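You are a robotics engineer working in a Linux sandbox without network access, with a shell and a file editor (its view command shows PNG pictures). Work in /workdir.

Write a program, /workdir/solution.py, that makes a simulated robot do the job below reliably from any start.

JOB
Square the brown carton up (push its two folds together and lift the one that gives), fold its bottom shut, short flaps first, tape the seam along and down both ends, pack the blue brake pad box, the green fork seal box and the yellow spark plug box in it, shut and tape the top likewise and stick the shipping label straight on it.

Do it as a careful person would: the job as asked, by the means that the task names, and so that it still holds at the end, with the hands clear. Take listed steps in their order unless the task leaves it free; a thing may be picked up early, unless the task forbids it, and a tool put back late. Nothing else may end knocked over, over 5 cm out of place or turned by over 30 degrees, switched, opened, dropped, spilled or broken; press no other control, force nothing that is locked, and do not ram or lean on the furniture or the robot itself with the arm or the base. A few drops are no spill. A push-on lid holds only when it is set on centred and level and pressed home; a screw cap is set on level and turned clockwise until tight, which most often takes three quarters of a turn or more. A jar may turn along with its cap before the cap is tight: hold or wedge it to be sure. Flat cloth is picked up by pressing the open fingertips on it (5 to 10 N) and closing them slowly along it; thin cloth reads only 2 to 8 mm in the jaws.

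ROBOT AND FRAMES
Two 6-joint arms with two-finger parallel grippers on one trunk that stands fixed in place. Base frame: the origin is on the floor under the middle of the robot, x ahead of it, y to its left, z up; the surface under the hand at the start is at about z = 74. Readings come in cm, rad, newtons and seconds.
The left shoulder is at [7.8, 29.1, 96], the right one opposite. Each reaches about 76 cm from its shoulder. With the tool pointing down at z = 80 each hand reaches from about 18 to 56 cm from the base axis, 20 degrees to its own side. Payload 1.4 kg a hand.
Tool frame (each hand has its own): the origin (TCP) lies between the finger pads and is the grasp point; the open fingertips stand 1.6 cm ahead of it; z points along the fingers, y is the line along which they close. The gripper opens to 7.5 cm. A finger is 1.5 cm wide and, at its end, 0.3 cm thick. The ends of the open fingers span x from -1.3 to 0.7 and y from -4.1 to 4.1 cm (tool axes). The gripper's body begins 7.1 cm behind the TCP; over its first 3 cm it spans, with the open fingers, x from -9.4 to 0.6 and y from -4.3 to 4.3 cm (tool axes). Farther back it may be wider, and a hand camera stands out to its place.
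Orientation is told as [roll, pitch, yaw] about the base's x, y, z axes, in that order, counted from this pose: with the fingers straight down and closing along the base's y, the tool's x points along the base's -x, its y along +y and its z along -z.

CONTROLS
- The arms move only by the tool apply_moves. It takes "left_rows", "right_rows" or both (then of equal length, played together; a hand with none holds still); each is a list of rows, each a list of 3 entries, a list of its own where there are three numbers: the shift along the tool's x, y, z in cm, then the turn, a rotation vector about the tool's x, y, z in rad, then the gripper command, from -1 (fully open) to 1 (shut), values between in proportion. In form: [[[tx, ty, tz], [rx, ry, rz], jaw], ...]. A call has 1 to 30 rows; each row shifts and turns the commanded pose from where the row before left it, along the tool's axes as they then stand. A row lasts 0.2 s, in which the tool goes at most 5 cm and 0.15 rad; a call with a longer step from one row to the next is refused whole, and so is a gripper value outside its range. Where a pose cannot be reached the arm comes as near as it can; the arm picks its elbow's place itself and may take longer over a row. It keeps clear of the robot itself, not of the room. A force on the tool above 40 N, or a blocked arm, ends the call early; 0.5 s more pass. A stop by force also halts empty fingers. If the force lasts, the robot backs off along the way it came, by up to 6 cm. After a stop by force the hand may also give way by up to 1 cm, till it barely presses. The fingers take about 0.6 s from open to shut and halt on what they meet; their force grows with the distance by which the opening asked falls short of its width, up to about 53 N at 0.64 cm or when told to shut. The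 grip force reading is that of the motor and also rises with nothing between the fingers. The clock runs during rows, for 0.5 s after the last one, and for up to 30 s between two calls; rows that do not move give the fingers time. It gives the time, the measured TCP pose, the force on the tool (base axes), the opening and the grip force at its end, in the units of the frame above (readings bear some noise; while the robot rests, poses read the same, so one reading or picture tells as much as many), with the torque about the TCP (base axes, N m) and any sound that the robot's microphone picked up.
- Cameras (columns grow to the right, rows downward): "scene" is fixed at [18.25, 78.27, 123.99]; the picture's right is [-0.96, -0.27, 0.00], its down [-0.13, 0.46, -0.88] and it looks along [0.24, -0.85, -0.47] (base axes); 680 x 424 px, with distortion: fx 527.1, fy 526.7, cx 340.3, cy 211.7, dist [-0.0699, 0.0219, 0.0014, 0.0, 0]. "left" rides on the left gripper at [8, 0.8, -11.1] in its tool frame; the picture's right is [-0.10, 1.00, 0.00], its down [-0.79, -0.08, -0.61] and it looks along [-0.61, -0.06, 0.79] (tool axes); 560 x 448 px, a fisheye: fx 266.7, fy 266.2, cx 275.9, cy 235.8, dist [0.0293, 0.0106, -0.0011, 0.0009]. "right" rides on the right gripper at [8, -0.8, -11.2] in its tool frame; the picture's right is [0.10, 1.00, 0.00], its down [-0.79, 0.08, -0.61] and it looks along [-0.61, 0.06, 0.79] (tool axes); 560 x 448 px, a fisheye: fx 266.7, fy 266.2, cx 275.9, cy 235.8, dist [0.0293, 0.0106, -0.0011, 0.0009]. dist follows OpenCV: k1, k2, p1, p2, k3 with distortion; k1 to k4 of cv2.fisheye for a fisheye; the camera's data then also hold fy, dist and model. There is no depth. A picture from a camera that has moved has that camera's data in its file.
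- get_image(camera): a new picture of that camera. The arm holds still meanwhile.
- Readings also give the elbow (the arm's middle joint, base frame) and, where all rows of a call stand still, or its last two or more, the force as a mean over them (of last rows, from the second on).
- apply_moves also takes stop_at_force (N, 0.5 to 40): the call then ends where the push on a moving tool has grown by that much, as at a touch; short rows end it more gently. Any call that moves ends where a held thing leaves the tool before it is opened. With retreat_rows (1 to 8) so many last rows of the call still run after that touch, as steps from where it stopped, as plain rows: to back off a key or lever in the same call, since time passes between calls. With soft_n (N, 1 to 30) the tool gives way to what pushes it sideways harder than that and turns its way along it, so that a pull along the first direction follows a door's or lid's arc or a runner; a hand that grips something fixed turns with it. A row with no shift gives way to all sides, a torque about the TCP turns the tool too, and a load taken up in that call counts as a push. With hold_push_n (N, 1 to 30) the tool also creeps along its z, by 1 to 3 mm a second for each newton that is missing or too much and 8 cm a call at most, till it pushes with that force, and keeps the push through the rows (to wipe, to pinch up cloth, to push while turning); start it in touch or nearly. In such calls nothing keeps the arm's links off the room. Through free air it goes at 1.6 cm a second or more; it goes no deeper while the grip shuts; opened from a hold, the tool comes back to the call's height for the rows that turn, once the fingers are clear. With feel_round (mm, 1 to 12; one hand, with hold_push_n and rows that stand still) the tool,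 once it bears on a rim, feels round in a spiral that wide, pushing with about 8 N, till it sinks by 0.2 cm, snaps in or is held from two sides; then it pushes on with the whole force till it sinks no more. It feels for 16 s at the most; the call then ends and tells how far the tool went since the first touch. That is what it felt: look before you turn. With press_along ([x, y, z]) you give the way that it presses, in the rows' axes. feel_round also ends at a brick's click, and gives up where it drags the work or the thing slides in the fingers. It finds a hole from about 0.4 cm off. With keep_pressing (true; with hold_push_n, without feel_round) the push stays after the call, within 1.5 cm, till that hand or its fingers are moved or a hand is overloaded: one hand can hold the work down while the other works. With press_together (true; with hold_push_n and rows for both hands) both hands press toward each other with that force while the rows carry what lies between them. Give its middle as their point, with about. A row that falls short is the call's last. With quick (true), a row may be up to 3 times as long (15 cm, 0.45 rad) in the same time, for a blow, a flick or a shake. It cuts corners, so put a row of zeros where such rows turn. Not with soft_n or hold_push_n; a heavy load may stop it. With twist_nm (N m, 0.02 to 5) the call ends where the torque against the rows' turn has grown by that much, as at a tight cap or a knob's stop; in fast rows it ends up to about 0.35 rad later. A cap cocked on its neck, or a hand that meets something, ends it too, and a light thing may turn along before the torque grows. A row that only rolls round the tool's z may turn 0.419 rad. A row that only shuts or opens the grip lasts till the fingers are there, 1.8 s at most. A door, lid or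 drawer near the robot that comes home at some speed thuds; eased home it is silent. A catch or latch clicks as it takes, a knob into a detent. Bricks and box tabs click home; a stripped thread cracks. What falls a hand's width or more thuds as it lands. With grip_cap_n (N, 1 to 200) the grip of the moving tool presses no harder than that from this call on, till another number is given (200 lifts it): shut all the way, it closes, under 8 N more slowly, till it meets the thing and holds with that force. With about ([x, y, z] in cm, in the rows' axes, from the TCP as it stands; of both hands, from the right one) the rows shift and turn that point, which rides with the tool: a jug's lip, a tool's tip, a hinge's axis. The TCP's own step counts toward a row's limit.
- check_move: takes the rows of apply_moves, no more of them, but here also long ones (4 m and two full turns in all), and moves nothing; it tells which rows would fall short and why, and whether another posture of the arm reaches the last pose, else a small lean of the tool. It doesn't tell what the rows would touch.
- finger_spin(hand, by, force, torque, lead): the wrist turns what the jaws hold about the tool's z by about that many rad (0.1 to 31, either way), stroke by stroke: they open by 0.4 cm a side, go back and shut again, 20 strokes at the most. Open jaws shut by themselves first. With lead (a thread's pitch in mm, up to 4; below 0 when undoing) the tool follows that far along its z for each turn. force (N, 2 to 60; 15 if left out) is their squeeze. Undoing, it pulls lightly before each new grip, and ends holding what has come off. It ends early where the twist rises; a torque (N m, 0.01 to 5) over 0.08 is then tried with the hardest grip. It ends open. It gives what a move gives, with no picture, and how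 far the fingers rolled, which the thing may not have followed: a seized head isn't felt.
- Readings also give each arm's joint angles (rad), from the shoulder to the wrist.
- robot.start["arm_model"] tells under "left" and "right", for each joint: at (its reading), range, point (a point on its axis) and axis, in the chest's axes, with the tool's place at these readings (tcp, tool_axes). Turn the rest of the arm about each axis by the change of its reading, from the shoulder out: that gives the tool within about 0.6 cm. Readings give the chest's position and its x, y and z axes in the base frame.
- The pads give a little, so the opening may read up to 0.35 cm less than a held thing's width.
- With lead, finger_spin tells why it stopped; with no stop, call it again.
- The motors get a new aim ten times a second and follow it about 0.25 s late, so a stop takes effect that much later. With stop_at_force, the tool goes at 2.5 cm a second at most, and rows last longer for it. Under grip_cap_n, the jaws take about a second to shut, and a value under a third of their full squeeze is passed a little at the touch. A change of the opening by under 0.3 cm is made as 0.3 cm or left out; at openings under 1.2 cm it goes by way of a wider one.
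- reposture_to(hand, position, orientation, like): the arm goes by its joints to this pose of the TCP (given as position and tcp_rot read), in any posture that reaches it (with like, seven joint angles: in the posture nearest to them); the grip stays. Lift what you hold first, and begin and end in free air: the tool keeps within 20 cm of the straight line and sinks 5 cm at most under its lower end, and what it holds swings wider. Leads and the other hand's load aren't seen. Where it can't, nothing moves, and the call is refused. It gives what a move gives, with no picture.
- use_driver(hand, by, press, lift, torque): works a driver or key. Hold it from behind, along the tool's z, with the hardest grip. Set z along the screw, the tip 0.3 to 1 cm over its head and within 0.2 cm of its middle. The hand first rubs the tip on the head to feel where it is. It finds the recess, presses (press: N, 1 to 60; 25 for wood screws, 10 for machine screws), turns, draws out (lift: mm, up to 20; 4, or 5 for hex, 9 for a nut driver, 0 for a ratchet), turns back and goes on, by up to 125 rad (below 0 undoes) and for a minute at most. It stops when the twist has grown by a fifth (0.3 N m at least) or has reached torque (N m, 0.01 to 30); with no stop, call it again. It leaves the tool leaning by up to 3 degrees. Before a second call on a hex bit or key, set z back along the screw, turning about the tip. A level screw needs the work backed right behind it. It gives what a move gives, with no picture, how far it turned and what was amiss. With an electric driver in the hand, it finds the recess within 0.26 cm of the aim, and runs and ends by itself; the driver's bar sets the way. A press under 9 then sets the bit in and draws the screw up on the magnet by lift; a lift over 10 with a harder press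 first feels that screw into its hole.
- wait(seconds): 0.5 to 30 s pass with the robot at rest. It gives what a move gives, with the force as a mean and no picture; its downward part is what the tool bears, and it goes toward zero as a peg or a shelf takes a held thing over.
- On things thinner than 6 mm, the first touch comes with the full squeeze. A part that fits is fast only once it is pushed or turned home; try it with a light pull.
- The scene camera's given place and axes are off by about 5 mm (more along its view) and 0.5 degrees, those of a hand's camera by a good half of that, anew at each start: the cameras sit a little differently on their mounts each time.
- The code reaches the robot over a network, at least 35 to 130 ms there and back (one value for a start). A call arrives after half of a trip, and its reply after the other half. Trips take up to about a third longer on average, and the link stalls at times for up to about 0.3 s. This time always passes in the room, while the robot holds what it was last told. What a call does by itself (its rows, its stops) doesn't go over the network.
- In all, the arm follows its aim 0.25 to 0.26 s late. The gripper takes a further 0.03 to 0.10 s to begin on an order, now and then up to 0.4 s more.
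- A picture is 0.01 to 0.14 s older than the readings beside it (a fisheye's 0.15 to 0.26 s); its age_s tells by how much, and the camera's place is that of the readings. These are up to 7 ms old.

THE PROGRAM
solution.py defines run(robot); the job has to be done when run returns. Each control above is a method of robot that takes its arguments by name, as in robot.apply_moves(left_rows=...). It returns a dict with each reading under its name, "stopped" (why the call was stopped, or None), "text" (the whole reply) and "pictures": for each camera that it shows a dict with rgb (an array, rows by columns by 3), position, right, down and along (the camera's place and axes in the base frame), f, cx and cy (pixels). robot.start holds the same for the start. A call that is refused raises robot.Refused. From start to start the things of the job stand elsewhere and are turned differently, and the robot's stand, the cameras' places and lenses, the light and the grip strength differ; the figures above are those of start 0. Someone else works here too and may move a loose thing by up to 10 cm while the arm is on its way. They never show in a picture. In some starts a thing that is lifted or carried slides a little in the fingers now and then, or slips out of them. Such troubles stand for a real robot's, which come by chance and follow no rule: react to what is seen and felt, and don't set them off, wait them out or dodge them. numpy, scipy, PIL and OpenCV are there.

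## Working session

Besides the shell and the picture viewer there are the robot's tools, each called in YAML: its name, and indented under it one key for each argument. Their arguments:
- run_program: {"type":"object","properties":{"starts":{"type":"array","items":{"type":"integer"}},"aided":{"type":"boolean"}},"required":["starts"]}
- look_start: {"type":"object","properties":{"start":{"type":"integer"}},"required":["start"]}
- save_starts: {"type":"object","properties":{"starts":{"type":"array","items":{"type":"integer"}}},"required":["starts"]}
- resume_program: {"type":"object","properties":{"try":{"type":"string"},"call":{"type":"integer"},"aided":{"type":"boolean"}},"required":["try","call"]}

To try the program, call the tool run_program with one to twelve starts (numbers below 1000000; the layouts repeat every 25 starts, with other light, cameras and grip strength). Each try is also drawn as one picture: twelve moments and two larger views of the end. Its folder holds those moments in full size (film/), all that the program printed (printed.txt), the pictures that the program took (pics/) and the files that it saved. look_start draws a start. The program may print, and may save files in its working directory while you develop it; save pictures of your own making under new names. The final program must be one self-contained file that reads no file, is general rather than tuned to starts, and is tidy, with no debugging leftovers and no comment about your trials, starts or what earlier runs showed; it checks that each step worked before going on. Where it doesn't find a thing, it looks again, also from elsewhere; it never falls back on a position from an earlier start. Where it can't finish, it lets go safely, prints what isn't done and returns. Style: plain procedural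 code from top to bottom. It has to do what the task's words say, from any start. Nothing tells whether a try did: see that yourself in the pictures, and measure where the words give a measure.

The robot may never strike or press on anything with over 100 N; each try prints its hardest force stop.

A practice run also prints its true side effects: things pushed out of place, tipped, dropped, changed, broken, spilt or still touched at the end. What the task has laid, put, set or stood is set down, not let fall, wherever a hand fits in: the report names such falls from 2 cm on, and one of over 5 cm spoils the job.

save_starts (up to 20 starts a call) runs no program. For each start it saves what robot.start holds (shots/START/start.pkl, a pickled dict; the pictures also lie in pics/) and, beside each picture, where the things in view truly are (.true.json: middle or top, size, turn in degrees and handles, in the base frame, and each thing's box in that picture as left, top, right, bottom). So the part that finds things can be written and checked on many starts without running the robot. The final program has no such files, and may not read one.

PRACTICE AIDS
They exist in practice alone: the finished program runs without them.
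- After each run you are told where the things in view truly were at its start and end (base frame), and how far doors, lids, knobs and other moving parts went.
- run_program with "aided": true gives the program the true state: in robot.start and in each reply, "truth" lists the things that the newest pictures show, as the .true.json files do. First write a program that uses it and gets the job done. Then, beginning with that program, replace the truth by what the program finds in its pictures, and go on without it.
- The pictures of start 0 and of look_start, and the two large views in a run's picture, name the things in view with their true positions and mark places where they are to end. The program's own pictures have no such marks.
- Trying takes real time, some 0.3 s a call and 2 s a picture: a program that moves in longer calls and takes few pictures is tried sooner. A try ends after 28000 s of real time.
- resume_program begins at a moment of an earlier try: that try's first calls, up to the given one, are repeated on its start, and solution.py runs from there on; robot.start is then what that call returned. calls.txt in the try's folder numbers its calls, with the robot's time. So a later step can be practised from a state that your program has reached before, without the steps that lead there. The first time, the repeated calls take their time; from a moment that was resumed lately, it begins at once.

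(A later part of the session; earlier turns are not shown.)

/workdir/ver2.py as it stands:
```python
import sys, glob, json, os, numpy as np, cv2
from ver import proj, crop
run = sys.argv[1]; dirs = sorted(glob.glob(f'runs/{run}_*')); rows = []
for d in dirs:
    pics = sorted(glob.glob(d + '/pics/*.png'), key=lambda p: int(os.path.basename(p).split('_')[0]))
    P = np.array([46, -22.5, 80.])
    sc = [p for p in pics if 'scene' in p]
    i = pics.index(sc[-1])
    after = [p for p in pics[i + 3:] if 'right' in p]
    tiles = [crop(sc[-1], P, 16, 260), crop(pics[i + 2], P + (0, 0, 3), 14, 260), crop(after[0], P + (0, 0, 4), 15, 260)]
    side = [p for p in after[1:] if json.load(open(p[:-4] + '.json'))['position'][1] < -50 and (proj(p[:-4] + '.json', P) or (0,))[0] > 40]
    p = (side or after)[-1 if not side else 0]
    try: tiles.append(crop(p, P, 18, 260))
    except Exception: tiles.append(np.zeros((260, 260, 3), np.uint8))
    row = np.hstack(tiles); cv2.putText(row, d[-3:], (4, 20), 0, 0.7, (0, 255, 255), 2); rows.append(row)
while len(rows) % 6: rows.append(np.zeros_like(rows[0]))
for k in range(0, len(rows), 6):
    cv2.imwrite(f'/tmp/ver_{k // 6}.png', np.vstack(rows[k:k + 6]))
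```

run_program:
  starts: [736,737,738,739,740,741,742,743,744,745,746,747]
  aided: false

```text
start 736: the program ran to its end; ended at 2105 s after 1075 calls; force stops 0; side effects: none; picture: runs/161_start736/film.png
truly, at the start (base frame, cm): brown carton middle [43.0, -22.0, 74.2], turned -90.0 degrees; blue brake pad box middle [34.9, 12.7, 75.8], turned 5.0 degrees; brown carton inside top [38.5, -22.0, 81.8], turned -90.0 degrees; green fork seal box middle [35.9, -2.1, 75.7], turned 4.0 degrees; yellow spark plug box middle [35.9, 5.3, 75.7], turned 6.0 degrees; shipping label middle [52.9, 3.3, 81.5], turned -112.0 degrees; brown carton left bottom flap middle [34.5, -18.5, 74.8], turned to 0.0 degrees (shut 90.0, open 0.0); brown carton front bottom flap middle [34.1, -22.0, 74.2], turned to 0.0 degrees (shut 90.0, open 0.0); orange spares tray middle [35.5, 5.3, 74.7], turned -85.0 degrees; brown carton left wall middle [43.0, -18.5, 74.8], turned to 2.0 degrees (shut 90.0, open 0.0); brown carton back bottom flap middle [34.1, -37.0, 75.1], turned to 0.0 degrees (shut 90.0, open 0.0); brown carton left top flap middle [51.5, -18.5, 74.8], turned to 0.0 degrees (shut 90.0, open 0.0); brown carton back wall middle [43.0, -37.0, 75.1], turned to 178.0 degrees (shut 90.0, open 0.0); brown carton front top flap middle [51.9, -22.0, 74.2], turned to 0.0 degrees (shut 90.0, open 0.0); brown carton right bottom flap middle [34.5, -40.5, 74.4], turned to -0.0 degrees (shut 90.0, open 0.0); brown carton right wall middle [43.0, -40.5, 74.4], turned to 2.0 degrees (shut 90.0, open 0.0)
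truly, at the end (base frame, cm): brown carton middle [51.0, -17.4, 79.2], turned -58.0 degrees; shipping label middle [42.4, -23.0, 84.5], turned -147.0 degrees; brown carton back top flap middle [41.5, -23.9, 84.3], turned to 90.3 degrees (shut 90.0, open 0.0); brown carton back wall middle [38.2, -25.9, 79.2], turned to 91.7 degrees (shut 90.0, open 0.0); brown carton right top flap middle [48.5, -28.0, 83.9], turned to 90.1 degrees (shut 90.0, open 0.0); red tape gun middle [42.0, -57.5, 76.9], turned 13.0 degrees; brown carton right wall middle [50.6, -31.2, 79.2], turned to 88.3 degrees (shut 90.0, open 0.0); brown carton left top flap middle [40.8, -15.4, 83.8], turned to 91.1 degrees (shut 90.0, open 0.0); brown carton back bottom flap middle [41.5, -23.9, 74.2], turned to 90.0 degrees (shut 90.0, open 0.0); brown carton front top flap middle [47.8, -19.4, 84.3], turned to 90.2 degrees (shut 90.0, open 0.0); brown carton left wall middle [38.7, -12.2, 79.2], turned to 88.3 degrees (shut 90.0, open 0.0); orange spares tray middle [35.5, 5.3, 74.7], turned -85.0 degrees
truly, parts that move: brown carton left bottom flap turns from 90 (shut) to 0 (open) degrees: 0 at the start, -0.4 to 157.9 on the way, 89.7 at the end; brown carton front bottom flap turns from 90 (shut) to 0 (open) degrees: 0 at the start, -1.5 to 90.6 on the way, 90 at the end; brown carton left wall turns from 90 (shut) to 0 (open) degrees: 2 at the start, 2 to 135 on the way, 88.3 at the end; brown carton back bottom flap turns from 90 (shut) to 0 (open) degrees: 0 at the start, -1.6 to 90.5 on the way, 90 at the end; brown carton left top flap turns from 90 (shut) to 0 (open) degrees: 0 at the start, 0 to 150.3 on the way, 91.1 at the end; brown carton back wall turns from 90 (shut) to 0 (open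) degrees: 178 at the start, 45 to 178 on the way, 91.7 at the end; brown carton front top flap turns from 90 (shut) to 0 (open) degrees: 0 at the start, 0 to 90.4 on the way, 90.2 at the end; brown carton right bottom flap turns from 90 (shut) to 0 (open) degrees: -0 at the start, -0 to 157.9 on the way, 89.7 at the end

start 737: the program ran to its end; ended at 2198 s after 1113 calls; force stops 0; side effects: none; picture: runs/161_start737/film.png
truly, at the start (base frame, cm): brown carton middle [48.0, -7.0, 74.2], turned -90.0 degrees; blue brake pad box middle [42.0, 28.5, 75.8], turned 0.0 degrees; brown carton inside top [43.5, -7.0, 81.8], turned -90.0 degrees; green fork seal box middle [41.7, 13.6, 75.7], turned -1.0 degrees; yellow spark plug box middle [42.4, 21.0, 75.7], turned 1.0 degrees; shipping label middle [55.1, 20.9, 81.5], turned -91.0 degrees; brown carton left bottom flap middle [39.5, -3.5, 74.8], turned to 0.0 degrees (shut 90.0, open 0.0); brown carton front bottom flap middle [39.1, -7.0, 74.2], turned to 0.0 degrees (shut 90.0, open 0.0); brown carton back bottom flap middle [39.1, -22.0, 75.1], turned to 0.0 degrees (shut 90.0, open 0.0); brown carton left wall middle [48.0, -3.5, 74.8], turned to 2.0 degrees (shut 90.0, open 0.0); brown carton right bottom flap middle [39.5, -25.5, 74.4], turned to -0.0 degrees (shut 90.0, open 0.0); brown carton back wall middle [48.0, -22.0, 75.1], turned to 178.0 degrees (shut 90.0, open 0.0); brown carton right wall middle [48.0, -25.5, 74.4], turned to 2.0 degrees (shut 90.0, open 0.0); brown carton left top flap middle [56.5, -3.5, 74.8], turned to 0.0 degrees (shut 90.0, open 0.0); brown carton front top flap middle [56.9, -7.0, 74.2], turned to 0.0 degrees (shut 90.0, open 0.0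); orange spares tray middle [42.0, 21.0, 74.7], turned -90.0 degrees
truly, at the end (base frame, cm): brown carton middle [52.6, -17.4, 79.2], turned -57.0 degrees; shipping label middle [44.0, -22.9, 84.5], turned -147.0 degrees; brown carton back top flap middle [43.3, -24.2, 84.3], turned to 90.3 degrees (shut 90.0, open 0.0); brown carton back wall middle [40.1, -26.3, 79.2], turned to 92.6 degrees (shut 90.0, open 0.0); brown carton right top flap middle [50.2, -28.1, 83.9], turned to 90.0 degrees (shut 90.0, open 0.0); red tape gun middle [48.6, -44.5, 76.9], turned -22.0 degrees; orange spares tray middle [42.0, 21.0, 74.7], turned -90.0 degrees; brown carton right wall middle [52.4, -31.2, 79.2], turned to 87.4 degrees (shut 90.0, open 0.0); brown carton left top flap middle [42.5, -15.5, 83.9], turned to 90.1 degrees (shut 90.0, open 0.0); brown carton back bottom flap middle [43.3, -24.2, 74.2], turned to 90.0 degrees (shut 90.0, open 0.0); brown carton front top flap middle [49.4, -19.4, 84.3], turned to 90.2 degrees (shut 90.0, open 0.0); brown carton left wall middle [40.3, -12.4, 79.2], turned to 87.4 degrees (shut 90.0, open 0.0); label feeder middle [57.7, 20.8, 77.7], turned -91.0 degrees
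truly, parts that move: brown carton left bottom flap turns from 90 (shut) to 0 (open) degrees: 0 at the start, 0 to 156.4 on the way, 89.7 at the end; brown carton front bottom flap turns from 90 (shut) to 0 (open) degrees: 0 at the start, -1.8 to 90.4 on the way, 90 at the end; brown carton back bottom flap turns from 90 (shut) to 0 (open) degrees: 0 at the start, -0.9 to 90.4 on the way, 90 at the end; brown carton left wall turns from 90 (shut) to 0 (open) degrees: 2 at the start, 2 to 133.3 on the way, 87.4 at the end; brown carton right bottom flap turns from 90 (shut) to 0 (open) degrees: -0 at the start, -0 to 158.7 on the way, 89.7 at the end; brown carton back wall turns from 90 (shut) to 0 (open) degrees: 178 at the start, 46.7 to 178 on the way, 92.6 at the end; brown carton right wall turns from 90 (shut) to 0 (open) degrees: 2 at the start, 2 to 133.3 on the way, 87.4 at the end; brown carton left top flap turns from 90 (shut) to 0 (open) degrees: 0 at the start, 0 to 149.2 on the way, 90.1 at the end

start 738: the program ran to its end; ended at 2256 s after 1196 calls; force stops 0; side effects: none; picture: runs/161_start738/film.png
truly, at the start (base frame, cm): brown carton middle [48.0, -17.0, 74.2], turned -90.0 degrees; blue brake pad box middle [43.3, 20.0, 75.8], turned -3.0 degrees; brown carton inside top [43.5, -17.0, 81.8], turned -90.0 degrees; green fork seal box middle [42.2, 5.1, 75.7], turned -4.0 degrees; yellow spark plug box middle [43.3, 12.5, 75.7], turned -2.0 degrees; shipping label middle [58.4, 10.0, 81.5], turned -92.0 degrees; brown carton front bottom flap middle [39.1, -17.0, 74.2], turned to 0.0 degrees (shut 90.0, open 0.0); brown carton left bottom flap middle [39.5, -13.5, 74.8], turned to 0.0 degrees (shut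 90.0, open 0.0); brown carton back bottom flap middle [39.1, -32.0, 75.1], turned to 0.0 degrees (shut 90.0, open 0.0); brown carton left wall middle [48.0, -13.5, 74.8], turned to 2.0 degrees (shut 90.0, open 0.0); orange spares tray middle [42.9, 12.5, 74.7], turned -93.0 degrees; brown carton right bottom flap middle [39.5, -35.5, 74.4], turned to -0.0 degrees (shut 90.0, open 0.0); brown carton back wall middle [48.0, -32.0, 75.1], turned to 178.0 degrees (shut 90.0, open 0.0); brown carton right wall middle [48.0, -35.5, 74.4], turned to 2.0 degrees (shut 90.0, open 0.0); brown carton left top flap middle [56.5, -13.5, 74.8], turned to 0.0 degrees (shut 90.0, open 0.0); brown carton front top flap middle [56.9, -17.0, 74.2], turned to 0.0 degrees (shut 90.0, open 0.0)
truly, at the end (base frame, cm): brown carton middle [52.5, -16.8, 79.2], turned -57.0 degrees; shipping label middle [43.9, -22.3, 84.5], turned -146.0 degrees; brown carton back top flap middle [43.1, -23.4, 84.3], turned to 90.3 degrees (shut 90.0, open 0.0); brown carton back wall middle [39.8, -25.5, 79.2], turned to 92.0 degrees (shut 90.0, open 0.0); brown carton right top flap middle [50.1, -27.4, 83.9], turned to 90.0 degrees (shut 90.0, open 0.0); brown carton right wall middle [52.2, -30.6, 79.2], turned to 88.0 degrees (shut 90.0, open 0.0); brown carton left top flap middle [42.3, -14.9, 83.9], turned to 90.0 degrees (shut 90.0, open 0.0); brown carton back bottom flap middle [43.1, -23.4, 74.2], turned to 90.0 degrees (shut 90.0, open 0.0); brown carton front top flap middle [49.3, -18.9, 84.3], turned to 90.2 degrees (shut 90.0, open 0.0); orange spares tray middle [42.9, 12.5, 74.7], turned -93.0 degrees; red tape gun middle [50.3, -60.8, 76.9], turned 17.0 degrees; brown carton left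 wall middle [40.1, -11.7, 79.2], turned to 88.0 degrees (shut 90.0, open 0.0)
truly, parts that move: brown carton front bottom flap turns from 90 (shut) to 0 (open) degrees: 0 at the start, -1.1 to 90.4 on the way, 90 at the end; brown carton left bottom flap turns from 90 (shut) to 0 (open) degrees: 0 at the start, -0.6 to 155.2 on the way, 89.7 at the end; brown carton back bottom flap turns from 90 (shut) to 0 (open) degrees: 0 at the start, -3.6 to 90.4 on the way, 90 at the end; brown carton left wall turns from 90 (shut) to 0 (open) degrees: 2 at the start, 2 to 135 on the way, 88 at the end; brown carton right bottom flap turns from 90 (shut) to 0 (open) degrees: -0 at the start, -0 to 156.8 on the way, 89.7 at the end; brown carton back wall turns from 90 (shut) to 0 (open) degrees: 178 at the start, 45 to 178 on the way, 92 at the end; brown carton right wall turns from 90 (shut) to 0 (open) degrees: 2 at the start, 2 to 135 on the way, 88 at the end; brown carton left top flap turns from 90 (shut) to 0 (open) degrees: 0 at the start, -0.7 to 147.8 on the way, 90 at the end

start 739: the program ran to its end; ended at 2183 s after 1120 calls; force stops 0; side effects: none; picture: runs/161_start739/film.png
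truly, at the start (base frame, cm): brown carton middle [52.3, -20.9, 74.2], turned -93.0 degrees; blue brake pad box middle [51.0, 21.0, 75.8], turned -7.0 degrees; brown carton inside top [47.9, -20.7, 81.8], turned -93.0 degrees; green fork seal box middle [48.8, 6.3, 75.7], turned -8.0 degrees; yellow spark plug box middle [50.4, 13.5, 75.7], turned -6.0 degrees; shipping label middle [65.0, 8.0, 81.5], turned -86.0 degrees; brown carton left bottom flap middle [44.0, -16.9, 74.8], turned to 0.0 degrees (shut 90.0, open 0.0); brown carton front bottom flap middle [43.4, -20.4, 74.2], turned to 0.0 degrees (shut 90.0, open 0.0); brown carton back bottom flap middle [42.6, -35.4, 75.1], turned to 0.0 degrees (shut 90.0, open 0.0); brown carton left wall middle [52.5, -17.4, 74.8], turned to 2.0 degrees (shut 90.0, open 0.0); brown carton right bottom flap middle [42.8, -38.9, 74.4], turned to -0.0 degrees (shut 90.0, open 0.0); brown carton back wall middle [51.5, -35.9, 75.1], turned to 178.0 degrees (shut 90.0, open 0.0); brown carton right wall middle [51.3, -39.4, 74.4], turned to 2.0 degrees (shut 90.0, open 0.0); brown carton left top flap middle [61.0, -17.8, 74.8], turned to 0.0 degrees (shut 90.0, open 0.0); brown carton front top flap middle [61.2, -21.4, 74.2], turned to 0.0 degrees (shut 90.0, open 0.0)
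truly, at the end (base frame, cm): brown carton middle [53.2, -18.0, 79.2], turned -60.0 degrees; shipping label middle [44.2, -23.5, 84.5], turned -150.0 degrees; brown carton back top flap middle [43.5, -24.3, 84.3], turned to 90.3 degrees (shut 90.0, open 0.0); brown carton back wall middle [40.2, -26.2, 79.2], turned to 92.0 degrees (shut 90.0, open 0.0); brown carton right top flap middle [50.4, -28.5, 83.9], turned to 90.1 degrees (shut 90.0, open 0.0); brown carton right wall middle [52.4, -31.8, 79.2], turned to 88.0 degrees (shut 90.0, open 0.0); brown carton left top flap middle [43.1, -15.7, 83.9], turned to 90.3 degrees (shut 90.0, open 0.0); brown carton front top flap middle [49.9, -20.0, 84.3], turned to 90.2 degrees (shut 90.0, open 0.0); red tape gun middle [53.6, -57.8, 76.9], turned -15.0 degrees; brown carton left wall middle [41.1, -12.5, 79.2], turned to 88.0 degrees (shut 90.0, open 0.0); orange spares tray middle [50.0, 13.6, 74.7], turned -97.0 degrees
truly, parts that move: brown carton left bottom flap turns from 90 (shut) to 0 (open) degrees: 0 at the start, -0.1 to 156.1 on the way, 89.7 at the end; brown carton front bottom flap turns from 90 (shut) to 0 (open) degrees: 0 at the start, -0.1 to 90.5 on the way, 90 at the end; brown carton back bottom flap turns from 90 (shut) to 0 (open) degrees: 0 at the start, 0 to 90.5 on the way, 90 at the end; brown carton left wall turns from 90 (shut) to 0 (open) degrees: 2 at the start, 2 to 132.4 on the way, 88 at the end; brown carton right bottom flap turns from 90 (shut) to 0 (open) degrees: -0 at the start, -0 to 156.2 on the way, 89.7 at the end; brown carton back wall turns from 90 (shut) to 0 (open) degrees: 178 at the start, 47.6 to 178 on the way, 92 at the end; brown carton right wall turns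 from 90 (shut) to 0 (open) degrees: 2 at the start, 2 to 132.4 on the way, 88 at the end; brown carton left top flap turns from 90 (shut) to 0 (open) degrees: 0 at the start, 0 to 149.2 on the way, 90.3 at the end

start 740: the program ran to its end; ended at 2281 s after 1153 calls; force stops 0; side effects: none; picture: runs/161_start740/film.png
truly, at the start (base frame, cm): brown carton middle [53.0, -12.0, 74.2], turned -90.0 degrees; blue brake pad box middle [47.0, 24.5, 75.8], turned -8.0 degrees; brown carton inside top [48.5, -12.0, 81.8], turned -90.0 degrees; green fork seal box middle [44.6, 9.7, 75.7], turned -9.0 degrees; yellow spark plug box middle [46.3, 17.0, 75.7], turned -7.0 degrees; shipping label middle [62.2, 11.2, 81.5], turned -109.0 degrees; brown carton left bottom flap middle [44.5, -8.5, 74.8], turned to 0.0 degrees (shut 90.0, open 0.0); brown carton front bottom flap middle [44.1, -12.0, 74.2], turned to 0.0 degrees (shut 90.0, open 0.0); brown carton back bottom flap middle [44.1, -27.0, 75.1], turned to 0.0 degrees (shut 90.0, open 0.0); brown carton left wall middle [53.0, -8.5, 74.8], turned to 2.0 degrees (shut 90.0, open 0.0); brown carton back wall middle [53.0, -27.0, 75.1], turned to 178.0 degrees (shut 90.0, open 0.0); brown carton left top flap middle [61.5, -8.5, 74.8], turned to 0.0 degrees (shut 90.0, open 0.0); brown carton front top flap middle [61.9, -12.0, 74.2], turned to 0.0 degrees (shut 90.0, open 0.0); orange spares tray middle [45.9, 17.0, 74.7], turned -98.0 degrees; brown carton back top flap middle [61.9, -27.0, 75.1], turned to 0.0 degrees (shut 90.0, open 0.0); label feeder middle [64.7, 10.3, 77.7], turned -109.0 degrees
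truly, at the end (base frame, cm): brown carton middle [53.9, -17.8, 79.2], turned -58.0 degrees; shipping label middle [45.1, -23.9, 84.5], turned -148.0 degrees; brown carton back top flap middle [44.5, -24.5, 84.3], turned to 90.3 degrees (shut 90.0, open 0.0); brown carton back wall middle [41.3, -26.5, 79.2], turned to 92.6 degrees (shut 90.0, open 0.0); brown carton right top flap middle [51.4, -28.5, 83.9], turned to 90.0 degrees (shut 90.0, open 0.0); brown carton right wall middle [53.5, -31.6, 79.2], turned to 87.4 degrees (shut 90.0, open 0.0); brown carton left top flap middle [43.8, -15.9, 83.9], turned to 90.0 degrees (shut 90.0, open 0.0); brown carton front top flap middle [50.7, -19.8, 84.3], turned to 90.2 degrees (shut 90.0, open 0.0); orange spares tray middle [45.9, 17.0, 74.7], turned -98.0 degrees; red tape gun middle [54.4, -52.1, 76.9], turned 9.0 degrees; brown carton left wall middle [41.6, -12.7, 79.2], turned to 87.4 degrees (shut 90.0, open 0.0)
truly, parts that move: brown carton left bottom flap turns from 90 (shut) to 0 (open) degrees: 0 at the start, 0 to 155.5 on the way, 89.7 at the end; brown carton front bottom flap turns from 90 (shut) to 0 (open) degrees: 0 at the start, -1.7 to 90.4 on the way, 90 at the end; brown carton back bottom flap turns from 90 (shut) to 0 (open) degrees: 0 at the start, -1.7 to 90.4 on the way, 90 at the end; brown carton left wall turns from 90 (shut) to 0 (open) degrees: 2 at the start, 2 to 135 on the way, 87.4 at the end; brown carton back wall turns from 90 (shut) to 0 (open) degrees: 178 at the start, 45 to 178 on the way, 92.6 at the end; brown carton left top flap turns from 90 (shut) to 0 (open) degrees: 0 at the start, 0 to 148.9 on the way, 90 at the end; brown carton front top flap turns from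 90 (shut) to 0 (open) degrees: 0 at the start, 0 to 90.3 on the way, 90.2 at the end; brown carton back top flap turns from 90 (shut) to 0 (open) degrees: 0 at the start, -1 to 90.3 on the way, 90.3 at the end

start 741: the program ran to its end; ended at 2109 s after 1094 calls; force stops 0; side effects: none; picture: runs/161_start741/film.png
truly, at the start (base frame, cm): brown carton middle [47.7, -10.6, 74.2], turned -92.0 degrees; blue brake pad box middle [39.5, 24.0, 75.8], turned -2.0 degrees; brown carton inside top [43.2, -10.5, 81.8], turned -92.0 degrees; green fork seal box middle [38.8, 9.1, 75.7], turned -3.0 degrees; yellow spark plug box middle [39.7, 16.5, 75.7], turned 0.0 degrees; shipping label middle [59.9, 14.9, 81.5], turned -90.0 degrees; orange spares tray middle [39.3, 16.5, 74.7], turned -92.0 degrees; brown carton left bottom flap middle [39.3, -6.8, 74.8], turned to 0.0 degrees (shut 90.0, open 0.0); brown carton front bottom flap middle [38.8, -10.3, 74.2], turned to 0.0 degrees (shut 90.0, open 0.0); brown carton left wall middle [47.8, -7.1, 74.8], turned to 2.0 degrees (shut 90.0, open 0.0); brown carton back bottom flap middle [38.2, -25.3, 75.1], turned to 0.0 degrees (shut 90.0, open 0.0); brown carton right bottom flap middle [38.5, -28.8, 74.4], turned to -0.0 degrees (shut 90.0, open 0.0); brown carton back wall middle [47.1, -25.6, 75.1], turned to 178.0 degrees (shut 90.0, open 0.0); brown carton left top flap middle [56.3, -7.5, 74.8], turned to 0.0 degrees (shut 90.0, open 0.0); brown carton right wall middle [47.0, -29.2, 74.4], turned to 2.0 degrees (shut 90.0, open 0.0); brown carton front top flap middle [56.5, -11.0, 74.2], turned to 0.0 degrees (shut 90.0, open 0.0)
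truly, at the end (base frame, cm): brown carton middle [51.9, -17.7, 79.2], turned -58.0 degrees; shipping label middle [42.8, -23.5, 84.5], turned -149.0 degrees; brown carton back top flap middle [42.4, -24.3, 84.3], turned to 90.3 degrees (shut 90.0, open 0.0); brown carton back wall middle [39.2, -26.3, 79.2], turned to 92.6 degrees (shut 90.0, open 0.0); brown carton right top flap middle [49.3, -28.3, 83.9], turned to 90.0 degrees (shut 90.0, open 0.0); red tape gun middle [47.6, -53.7, 76.9], turned 17.0 degrees; brown carton right wall middle [51.4, -31.5, 79.2], turned to 87.4 degrees (shut 90.0, open 0.0); brown carton left top flap middle [41.8, -15.6, 83.9], turned to 90.9 degrees (shut 90.0, open 0.0); orange spares tray middle [39.3, 16.5, 74.7], turned -92.0 degrees; brown carton front top flap middle [48.6, -19.7, 84.3], turned to 90.3 degrees (shut 90.0, open 0.0); brown carton left wall middle [39.6, -12.5, 79.2], turned to 87.4 degrees (shut 90.0, open 0.0)
truly, parts that move: brown carton left bottom flap turns from 90 (shut) to 0 (open) degrees: 0 at the start, -0.4 to 156.9 on the way, 89.7 at the end; brown carton front bottom flap turns from 90 (shut) to 0 (open) degrees: 0 at the start, -1.9 to 90.5 on the way, 90 at the end; brown carton left wall turns from 90 (shut) to 0 (open) degrees: 2 at the start, 2 to 133.6 on the way, 87.4 at the end; brown carton back bottom flap turns from 90 (shut) to 0 (open) degrees: 0 at the start, -1.9 to 90.4 on the way, 90 at the end; brown carton right bottom flap turns from 90 (shut) to 0 (open) degrees: -0 at the start, -0.1 to 157.5 on the way, 89.7 at the end; brown carton back wall turns from 90 (shut) to 0 (open) degrees: 178 at the start, 46.4 to 178 on the way, 92.6 at the end; brown carton left top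 flap turns from 90 (shut) to 0 (open) degrees: 0 at the start, 0 to 150.3 on the way, 90.9 at the end; brown carton right wall turns from 90 (shut) to 0 (open) degrees: 2 at the start, 2 to 133.6 on the way, 87.4 at the end

start 742: the program ran to its end; ended at 2369 s after 1222 calls; force stops 0; side effects: none; picture: runs/161_start742/film.png
truly, at the start (base frame, cm): brown carton middle [48.0, -27.0, 74.2], turned -90.0 degrees; blue brake pad box middle [50.1, 11.2, 75.8], turned -90.0 degrees; brown carton inside top [43.5, -27.0, 81.8], turned -90.0 degrees; green fork seal box middle [35.2, 11.5, 75.7], turned -91.0 degrees; yellow spark plug box middle [42.6, 10.8, 75.7], turned -89.0 degrees; shipping label middle [57.9, -7.0, 81.5], turned -89.0 degrees; brown carton left bottom flap middle [39.5, -23.5, 74.8], turned to 0.0 degrees (shut 90.0, open 0.0); brown carton front bottom flap middle [39.1, -27.0, 74.2], turned to 0.0 degrees (shut 90.0, open 0.0); brown carton left wall middle [48.0, -23.5, 74.8], turned to 2.0 degrees (shut 90.0, open 0.0); brown carton back bottom flap middle [39.1, -42.0, 75.1], turned to 0.0 degrees (shut 90.0, open 0.0); brown carton left top flap middle [56.5, -23.5, 74.8], turned to 0.0 degrees (shut 90.0, open 0.0); brown carton front top flap middle [56.9, -27.0, 74.2], turned to 0.0 degrees (shut 90.0, open 0.0); brown carton back wall middle [48.0, -42.0, 75.1], turned to 178.0 degrees (shut 90.0, open 0.0); brown carton right bottom flap middle [39.5, -45.5, 74.4], turned to -0.0 degrees (shut 90.0, open 0.0); label feeder middle [60.4, -7.0, 77.7], turned -89.0 degrees; brown carton right wall middle [48.0, -45.5, 74.4], turned to 2.0 degrees (shut 90.0, open 0.0)
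truly, at the end (base frame, cm): brown carton middle [51.1, -18.6, 79.2], turned -56.0 degrees; shipping label middle [42.5, -24.7, 84.5], turned -147.0 degrees; brown carton back top flap middle [41.9, -25.5, 84.3], turned to 90.3 degrees (shut 90.0, open 0.0); brown carton back wall middle [38.7, -27.6, 79.2], turned to 92.3 degrees (shut 90.0, open 0.0); brown carton right top flap middle [48.9, -29.3, 83.9], turned to 90.0 degrees (shut 90.0, open 0.0); brown carton right wall middle [51.1, -32.4, 79.2], turned to 87.7 degrees (shut 90.0, open 0.0); brown carton left top flap middle [40.9, -16.9, 83.9], turned to 90.3 degrees (shut 90.0, open 0.0); brown carton front top flap middle [48.0, -20.7, 84.3], turned to 90.2 degrees (shut 90.0, open 0.0); brown carton back bottom flap middle [41.9, -25.5, 74.2], turned to 90.0 degrees (shut 90.0, open 0.0); brown carton left wall middle [38.7, -13.8, 79.2], turned to 87.7 degrees (shut 90.0, open 0.0); orange spares tray middle [42.6, 11.2, 74.7], turned -180.0 degrees
truly, parts that move: brown carton left bottom flap turns from 90 (shut) to 0 (open) degrees: 0 at the start, -0.2 to 155 on the way, 89.7 at the end; brown carton front bottom flap turns from 90 (shut) to 0 (open) degrees: 0 at the start, -1.5 to 90.5 on the way, 90 at the end; brown carton left wall turns from 90 (shut) to 0 (open) degrees: 2 at the start, 2 to 135 on the way, 87.7 at the end; brown carton back bottom flap turns from 90 (shut) to 0 (open) degrees: 0 at the start, -1 to 90.4 on the way, 90 at the end; brown carton left top flap turns from 90 (shut) to 0 (open) degrees: 0 at the start, 0 to 149.3 on the way, 90.3 at the end; brown carton front top flap turns from 90 (shut) to 0 (open) degrees: 0 at the start, 0 to 90.3 on the way, 90.2 at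 the end; brown carton back wall turns from 90 (shut) to 0 (open) degrees: 178 at the start, 45 to 178 on the way, 92.3 at the end; brown carton right bottom flap turns from 90 (shut) to 0 (open) degrees: -0 at the start, -0.2 to 156.5 on the way, 89.7 at the end

start 743: the program ran to its end; ended at 2050 s after 1090 calls; force stops 0; side effects: none; picture: runs/161_start743/film.png
truly, at the start (base frame, cm): brown carton middle [48.0, -7.0, 74.2], turned -90.0 degrees; blue brake pad box middle [40.9, 29.7, 75.8], turned 0.0 degrees; brown carton inside top [43.5, -7.0, 81.8], turned -90.0 degrees; green fork seal box middle [40.6, 14.8, 75.7], turned -1.0 degrees; yellow spark plug box middle [41.3, 22.2, 75.7], turned 1.0 degrees; shipping label middle [58.4, 14.0, 81.5], turned -103.0 degrees; orange spares tray middle [40.9, 22.2, 74.7], turned -90.0 degrees; brown carton left bottom flap middle [39.5, -3.5, 74.8], turned to 0.0 degrees (shut 90.0, open 0.0); brown carton front bottom flap middle [39.1, -7.0, 74.2], turned to 0.0 degrees (shut 90.0, open 0.0); brown carton back bottom flap middle [39.1, -22.0, 75.1], turned to 0.0 degrees (shut 90.0, open 0.0); brown carton left wall middle [48.0, -3.5, 74.8], turned to 2.0 degrees (shut 90.0, open 0.0); label feeder middle [60.9, 13.4, 77.7], turned -103.0 degrees; brown carton right bottom flap middle [39.5, -25.5, 74.4], turned to -0.0 degrees (shut 90.0, open 0.0); brown carton back wall middle [48.0, -22.0, 75.1], turned to 178.0 degrees (shut 90.0, open 0.0); brown carton left top flap middle [56.5, -3.5, 74.8], turned to 0.0 degrees (shut 90.0, open 0.0); brown carton right wall middle [48.0, -25.5, 74.4], turned to 2.0 degrees (shut 90.0, open 0.0)
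truly, at the end (base frame, cm): brown carton middle [50.9, -17.4, 79.2], turned -58.0 degrees; shipping label middle [42.1, -22.9, 84.5], turned -148.0 degrees; brown carton back top flap middle [41.4, -24.0, 84.3], turned to 90.3 degrees (shut 90.0, open 0.0); brown carton back wall middle [38.1, -26.0, 79.2], turned to 92.2 degrees (shut 90.0, open 0.0); brown carton right top flap middle [48.3, -28.1, 83.9], turned to 90.0 degrees (shut 90.0, open 0.0); orange spares tray middle [40.9, 22.2, 74.7], turned -90.0 degrees; brown carton right wall middle [50.4, -31.2, 79.2], turned to 87.8 degrees (shut 90.0, open 0.0); brown carton left top flap middle [40.7, -15.4, 83.9], turned to 90.2 degrees (shut 90.0, open 0.0); brown carton front top flap middle [47.7, -19.4, 84.3], turned to 90.2 degrees (shut 90.0, open 0.0); brown carton back bottom flap middle [41.4, -24.0, 74.2], turned to 90.0 degrees (shut 90.0, open 0.0); red tape gun middle [53.8, -49.9, 76.9], turned -16.0 degrees; brown carton left wall middle [38.6, -12.2, 79.2], turned to 87.8 degrees (shut 90.0, open 0.0)
truly, parts that move: brown carton left bottom flap turns from 90 (shut) to 0 (open) degrees: 0 at the start, 0 to 157.7 on the way, 89.7 at the end; brown carton front bottom flap turns from 90 (shut) to 0 (open) degrees: 0 at the start, -1.2 to 90.5 on the way, 90 at the end; brown carton back bottom flap turns from 90 (shut) to 0 (open) degrees: 0 at the start, -0.6 to 90.5 on the way, 90 at the end; brown carton left wall turns from 90 (shut) to 0 (open) degrees: 2 at the start, 2 to 133 on the way, 87.8 at the end; brown carton right bottom flap turns from 90 (shut) to 0 (open) degrees: -0 at the start, -0.7 to 156.4 on the way, 89.7 at the end; brown carton back wall turns from 90 (shut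) to 0 (open) degrees: 178 at the start, 47 to 178 on the way, 92.2 at the end; brown carton left top flap turns from 90 (shut) to 0 (open) degrees: 0 at the start, 0 to 149.6 on the way, 90.2 at the end; brown carton right wall turns from 90 (shut) to 0 (open) degrees: 2 at the start, 2 to 133 on the way, 87.8 at the end

start 744: the program ran to its end; ended at 2136 s after 1115 calls; force stops 0; side effects: none; picture: runs/161_start744/film.png
truly, at the start (base frame, cm): brown carton middle [47.2, -20.9, 74.2], turned -91.0 degrees; blue brake pad box middle [44.1, 4.5, 75.8], turned -174.0 degrees; brown carton inside top [42.7, -20.8, 81.8], turned -91.0 degrees; green fork seal box middle [42.8, 19.4, 75.7], turned -175.0 degrees; yellow spark plug box middle [42.9, 11.9, 75.7], turned -172.0 degrees; shipping label middle [58.6, 1.4, 81.5], turned -78.0 degrees; orange spares tray middle [43.3, 12.0, 74.7], turned 96.0 degrees; brown carton front bottom flap middle [38.3, -20.7, 74.2], turned to 0.0 degrees (shut 90.0, open 0.0); brown carton left bottom flap middle [38.8, -17.2, 74.8], turned to 0.0 degrees (shut 90.0, open 0.0); brown carton back bottom flap middle [38.0, -35.7, 75.1], turned to 0.0 degrees (shut 90.0, open 0.0); brown carton left wall middle [47.3, -17.4, 74.8], turned to 2.0 degrees (shut 90.0, open 0.0); brown carton right bottom flap middle [38.4, -39.2, 74.4], turned to -0.0 degrees (shut 90.0, open 0.0); brown carton back wall middle [46.9, -35.9, 75.1], turned to 178.0 degrees (shut 90.0, open 0.0); brown carton right wall middle [46.9, -39.4, 74.4], turned to 2.0 degrees (shut 90.0, open 0.0); brown carton left top flap middle [55.8, -17.5, 74.8], turned to 0.0 degrees (shut 90.0, open 0.0); label feeder middle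 [61.1, 1.9, 77.7], turned -78.0 degrees
truly, at the end (base frame, cm): brown carton middle [51.0, -17.6, 79.2], turned -58.0 degrees; shipping label middle [42.2, -23.3, 84.5], turned -148.0 degrees; brown carton back top flap middle [41.6, -24.2, 84.3], turned to 90.3 degrees (shut 90.0, open 0.0); brown carton back wall middle [38.3, -26.3, 79.2], turned to 92.4 degrees (shut 90.0, open 0.0); brown carton right top flap middle [48.5, -28.3, 83.9], turned to 90.0 degrees (shut 90.0, open 0.0); brown carton right wall middle [50.6, -31.5, 79.2], turned to 87.6 degrees (shut 90.0, open 0.0); brown carton left top flap middle [40.9, -15.6, 83.9], turned to 90.4 degrees (shut 90.0, open 0.0); red tape gun middle [48.2, -56.4, 76.9], turned 1.0 degrees; brown carton front top flap middle [47.8, -19.7, 84.3], turned to 90.2 degrees (shut 90.0, open 0.0); brown carton back bottom flap middle [41.6, -24.2, 74.2], turned to 90.0 degrees (shut 90.0, open 0.0); orange spares tray middle [43.3, 12.0, 74.7], turned 96.0 degrees; brown carton left wall middle [38.8, -12.5, 79.2], turned to 87.6 degrees (shut 90.0, open 0.0)
truly, parts that move: brown carton front bottom flap turns from 90 (shut) to 0 (open) degrees: 0 at the start, -0.9 to 90.4 on the way, 90 at the end; brown carton left bottom flap turns from 90 (shut) to 0 (open) degrees: 0 at the start, 0 to 156 on the way, 89.7 at the end; brown carton back bottom flap turns from 90 (shut) to 0 (open) degrees: 0 at the start, 0 to 90.4 on the way, 90 at the end; brown carton left wall turns from 90 (shut) to 0 (open) degrees: 2 at the start, 2 to 135 on the way, 87.6 at the end; brown carton right bottom flap turns from 90 (shut) to 0 (open) degrees: -0 at the start, -0 to 156.2 on the way, 89.7 at the end; brown carton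 back wall turns from 90 (shut) to 0 (open) degrees: 178 at the start, 45 to 178 on the way, 92.4 at the end; brown carton right wall turns from 90 (shut) to 0 (open) degrees: 2 at the start, 2 to 135 on the way, 87.6 at the end; brown carton left top flap turns from 90 (shut) to 0 (open) degrees: 0 at the start, 0 to 149.3 on the way, 90.4 at the end

start 745: the program ran to its end; ended at 2118 s after 1095 calls; force stops 0; side effects: none; picture: runs/161_start745/film.png
truly, at the start (base frame, cm): brown carton middle [48.0, -12.0, 74.2], turned -90.0 degrees; blue brake pad box middle [40.8, 15.8, 75.8], turned -178.0 degrees; brown carton inside top [43.5, -12.0, 81.8], turned -90.0 degrees; green fork seal box middle [40.5, 30.7, 75.7], turned -179.0 degrees; yellow spark plug box middle [40.1, 23.3, 75.7], turned -177.0 degrees; shipping label middle [56.3, 10.3, 81.5], turned -92.0 degrees; orange spares tray middle [40.5, 23.3, 74.7], turned 92.0 degrees; brown carton left bottom flap middle [39.5, -8.5, 74.8], turned to 0.0 degrees (shut 90.0, open 0.0); brown carton front bottom flap middle [39.1, -12.0, 74.2], turned to 0.0 degrees (shut 90.0, open 0.0); brown carton left wall middle [48.0, -8.5, 74.8], turned to 2.0 degrees (shut 90.0, open 0.0); brown carton back bottom flap middle [39.1, -27.0, 75.1], turned to 0.0 degrees (shut 90.0, open 0.0); label feeder middle [58.9, 10.3, 77.7], turned -92.0 degrees; brown carton right bottom flap middle [39.5, -30.5, 74.4], turned to -0.0 degrees (shut 90.0, open 0.0); brown carton back wall middle [48.0, -27.0, 75.1], turned to 178.0 degrees (shut 90.0, open 0.0); brown carton left top flap middle [56.5, -8.5, 74.8], turned to 0.0 degrees (shut 90.0, open 0.0); brown carton front top flap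 middle [56.9, -12.0, 74.2], turned to 0.0 degrees (shut 90.0, open 0.0)
truly, at the end (base frame, cm): brown carton middle [52.8, -17.6, 79.2], turned -59.0 degrees; shipping label middle [44.1, -23.2, 84.5], turned -148.0 degrees; brown carton back top flap middle [43.2, -24.1, 84.3], turned to 90.3 degrees (shut 90.0, open 0.0); brown carton back wall middle [40.0, -26.1, 79.2], turned to 92.1 degrees (shut 90.0, open 0.0); brown carton right top flap middle [50.1, -28.2, 83.9], turned to 90.1 degrees (shut 90.0, open 0.0); orange spares tray middle [40.5, 23.3, 74.7], turned 92.0 degrees; brown carton right wall middle [52.2, -31.4, 79.2], turned to 87.9 degrees (shut 90.0, open 0.0); brown carton left top flap middle [42.7, -15.5, 83.9], turned to 90.2 degrees (shut 90.0, open 0.0); brown carton front top flap middle [49.6, -19.6, 84.3], turned to 90.2 degrees (shut 90.0, open 0.0); red tape gun middle [51.3, -54.2, 76.9], turned 10.0 degrees; brown carton left wall middle [40.6, -12.3, 79.2], turned to 87.9 degrees (shut 90.0, open 0.0)
truly, parts that move: brown carton left bottom flap turns from 90 (shut) to 0 (open) degrees: 0 at the start, -0.1 to 157.3 on the way, 89.7 at the end; brown carton front bottom flap turns from 90 (shut) to 0 (open) degrees: 0 at the start, -1.9 to 90.5 on the way, 90 at the end; brown carton left wall turns from 90 (shut) to 0 (open) degrees: 2 at the start, 2 to 134.2 on the way, 87.9 at the end; brown carton back bottom flap turns from 90 (shut) to 0 (open) degrees: 0 at the start, -1.4 to 90.5 on the way, 90 at the end; brown carton right bottom flap turns from 90 (shut) to 0 (open) degrees: -0 at the start, -0.1 to 156.5 on the way, 89.7 at the end; brown carton back wall turns from 90 (shut) to 0 (open) degrees: 178 at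 the start, 45.8 to 178 on the way, 92.1 at the end; brown carton left top flap turns from 90 (shut) to 0 (open) degrees: 0 at the start, 0 to 149.4 on the way, 90.2 at the end; brown carton front top flap turns from 90 (shut) to 0 (open) degrees: 0 at the start, 0 to 90.3 on the way, 90.2 at the end

start 746: the program ran to its end; ended at 2387 s after 1247 calls; force stops 0; side effects: none; picture: runs/161_start746/film.png
truly, at the start (base frame, cm): brown carton middle [52.8, -16.2, 74.2], turned -89.0 degrees; blue brake pad box middle [39.2, 14.4, 75.8], turned 93.0 degrees; brown carton inside top [48.3, -16.2, 81.8], turned -89.0 degrees; green fork seal box middle [54.1, 14.8, 75.7], turned 92.0 degrees; yellow spark plug box middle [46.7, 15.1, 75.7], turned 94.0 degrees; shipping label middle [65.0, 7.5, 81.5], turned -90.0 degrees; brown carton left bottom flap middle [44.3, -12.7, 74.8], turned to 0.0 degrees (shut 90.0, open 0.0); brown carton front bottom flap middle [43.9, -16.3, 74.2], turned to 0.0 degrees (shut 90.0, open 0.0); brown carton back bottom flap middle [44.1, -31.2, 75.1], turned to 0.0 degrees (shut 90.0, open 0.0); brown carton left wall middle [52.7, -12.6, 74.8], turned to 2.0 degrees (shut 90.0, open 0.0); brown carton right bottom flap middle [44.5, -34.8, 74.4], turned to -0.0 degrees (shut 90.0, open 0.0); brown carton back wall middle [53.0, -31.1, 75.1], turned to 178.0 degrees (shut 90.0, open 0.0); brown carton right wall middle [53.0, -34.7, 74.4], turned to 2.0 degrees (shut 90.0, open 0.0); brown carton left top flap middle [61.2, -12.5, 74.8], turned to 0.0 degrees (shut 90.0, open 0.0); brown carton front top flap middle [61.7, -16.0, 74.2], turned to 0.0 degrees (shut 90.0, open 0.0); brown carton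 back top flap middle [61.8, -31.0, 75.1], turned to 0.0 degrees (shut 90.0, open 0.0)
truly, at the end (base frame, cm): brown carton middle [53.4, -17.4, 79.2], turned -56.0 degrees; shipping label middle [44.8, -23.3, 84.5], turned -147.0 degrees; brown carton back top flap middle [44.1, -24.1, 84.3], turned to 90.3 degrees (shut 90.0, open 0.0); brown carton back wall middle [40.9, -26.3, 79.2], turned to 91.8 degrees (shut 90.0, open 0.0); brown carton right top flap middle [51.1, -28.0, 83.9], turned to 90.0 degrees (shut 90.0, open 0.0); brown carton right wall middle [53.3, -31.1, 79.2], turned to 88.2 degrees (shut 90.0, open 0.0); brown carton left top flap middle [43.2, -15.6, 83.9], turned to 90.4 degrees (shut 90.0, open 0.0); brown carton back bottom flap middle [44.1, -24.1, 74.2], turned to 90.0 degrees (shut 90.0, open 0.0); brown carton front top flap middle [50.2, -19.5, 84.3], turned to 90.2 degrees (shut 90.0, open 0.0); orange spares tray middle [46.7, 14.8, 74.7], turned 3.0 degrees; brown carton left wall middle [40.9, -12.5, 79.2], turned to 88.2 degrees (shut 90.0, open 0.0); red tape gun middle [56.0, -59.5, 76.9], turned 5.0 degrees
truly, parts that move: brown carton left bottom flap turns from 90 (shut) to 0 (open) degrees: 0 at the start, -0.1 to 157 on the way, 89.7 at the end; brown carton front bottom flap turns from 90 (shut) to 0 (open) degrees: 0 at the start, -1.9 to 90.5 on the way, 90 at the end; brown carton back bottom flap turns from 90 (shut) to 0 (open) degrees: 0 at the start, -1.7 to 90.4 on the way, 90 at the end; brown carton left wall turns from 90 (shut) to 0 (open) degrees: 2 at the start, 2 to 133.7 on the way, 88.2 at the end; brown carton right bottom flap turns from 90 (shut) to 0 (open) degrees: -0 at the start,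 -1.2 to 154.9 on the way, 89.7 at the end; brown carton back wall turns from 90 (shut) to 0 (open) degrees: 178 at the start, 46.3 to 178 on the way, 91.8 at the end; brown carton right wall turns from 90 (shut) to 0 (open) degrees: 2 at the start, 2 to 133.7 on the way, 88.2 at the end; brown carton left top flap turns from 90 (shut) to 0 (open) degrees: 0 at the start, 0 to 149.4 on the way, 90.4 at the end

start 747: the program ran to its end; ended at 2165 s after 1102 calls; force stops 0; side effects: none; picture: runs/161_start747/film.png
truly, at the start (base frame, cm): brown carton middle [48.0, -17.0, 74.2], turned -90.0 degrees; blue brake pad box middle [45.0, 9.4, 75.8], turned -156.0 degrees; brown carton inside top [43.5, -17.0, 81.8], turned -90.0 degrees; green fork seal box middle [39.2, 23.1, 75.7], turned -157.0 degrees; yellow spark plug box middle [41.6, 16.0, 75.7], turned -155.0 degrees; shipping label middle [59.6, 12.7, 81.5], turned -91.0 degrees; brown carton left bottom flap middle [39.5, -13.5, 74.8], turned to 0.0 degrees (shut 90.0, open 0.0); brown carton front bottom flap middle [39.1, -17.0, 74.2], turned to 0.0 degrees (shut 90.0, open 0.0); brown carton left wall middle [48.0, -13.5, 74.8], turned to 2.0 degrees (shut 90.0, open 0.0); brown carton back bottom flap middle [39.1, -32.0, 75.1], turned to 0.0 degrees (shut 90.0, open 0.0); brown carton right bottom flap middle [39.5, -35.5, 74.4], turned to -0.0 degrees (shut 90.0, open 0.0); brown carton back wall middle [48.0, -32.0, 75.1], turned to 178.0 degrees (shut 90.0, open 0.0); brown carton left top flap middle [56.5, -13.5, 74.8], turned to 0.0 degrees (shut 90.0, open 0.0); brown carton front top flap middle [56.9, -17.0, 74.2], turned to 0.0 degrees (shut 90.0, open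 0.0); brown carton right wall middle [48.0, -35.5, 74.4], turned to 2.0 degrees (shut 90.0, open 0.0); brown carton back top flap middle [56.9, -32.0, 75.1], turned to 0.0 degrees (shut 90.0, open 0.0)
truly, at the end (base frame, cm): brown carton middle [51.3, -17.4, 79.2], turned -58.0 degrees; shipping label middle [42.8, -23.0, 84.5], turned -148.0 degrees; brown carton back top flap middle [41.9, -24.1, 84.3], turned to 90.3 degrees (shut 90.0, open 0.0); brown carton back wall middle [38.7, -26.1, 79.2], turned to 92.6 degrees (shut 90.0, open 0.0); brown carton right top flap middle [48.8, -28.1, 83.9], turned to 90.1 degrees (shut 90.0, open 0.0); brown carton right wall middle [51.0, -31.2, 79.2], turned to 87.4 degrees (shut 90.0, open 0.0); brown carton left top flap middle [41.2, -15.4, 83.9], turned to 90.3 degrees (shut 90.0, open 0.0); brown carton back bottom flap middle [41.9, -24.1, 74.2], turned to 90.0 degrees (shut 90.0, open 0.0); brown carton front top flap middle [48.1, -19.4, 84.3], turned to 90.2 degrees (shut 90.0, open 0.0); red tape gun middle [50.6, -53.1, 76.9], turned 5.0 degrees; orange spares tray middle [42.0, 16.2, 74.7], turned 114.0 degrees; brown carton left wall middle [39.0, -12.3, 79.2], turned to 87.4 degrees (shut 90.0, open 0.0)
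truly, parts that move: brown carton left bottom flap turns from 90 (shut) to 0 (open) degrees: 0 at the start, 0 to 155.7 on the way, 89.7 at the end; brown carton front bottom flap turns from 90 (shut) to 0 (open) degrees: 0 at the start, -2 to 90.3 on the way, 90 at the end; brown carton left wall turns from 90 (shut) to 0 (open) degrees: 2 at the start, 2 to 133.5 on the way, 87.4 at the end; brown carton back bottom flap turns from 90 (shut) to 0 (open) degrees: 0 at the start, -1.2 to 90.4 on the way, 90 at the end; brown carton right bottom flap turns from 90 (shut) to 0 (open) degrees: -0 at the start, -0.2 to 157.2 on the way, 89.7 at the end; brown carton back wall turns from 90 (shut) to 0 (open) degrees: 178 at the start, 46.5 to 178 on the way, 92.6 at the end; brown carton left top flap turns from 90 (shut) to 0 (open) degrees: 0 at the start, 0 to 149.2 on the way, 90.3 at the end; brown carton front top flap turns from 90 (shut) to 0 (open) degrees: 0 at the start, 0 to 90.3 on the way, 90.2 at the end
```

```bash
cd /workdir && cmp solution.py final_161.py && echo same && for d in runs/161_start*; do echo -n "$d "; wc -c < $d/printed.txt; done; python3 ver2.py 161; python3 ver3.py 161; ls -la /tmp/ver_*.png; wc -l solution.py
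```

```text
same
runs/161_start736 0
runs/161_start737 0
runs/161_start738 0
runs/161_start739 0
runs/161_start740 0
runs/161_start741 0
runs/161_start742 0
runs/161_start743 0
runs/161_start744 0
runs/161_start745 0
runs/161_start746 0
runs/161_start747 0
-rw-r--r-- 1 agent agent 2136619 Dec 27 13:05 /tmp/ver_0.png
-rw-r--r-- 1 agent agent 2164416 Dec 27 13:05 /tmp/ver_1.png
-rw-r--r-- 1 agent agent 3464724 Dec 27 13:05 /tmp/ver_2.png
2555 solution.py
```

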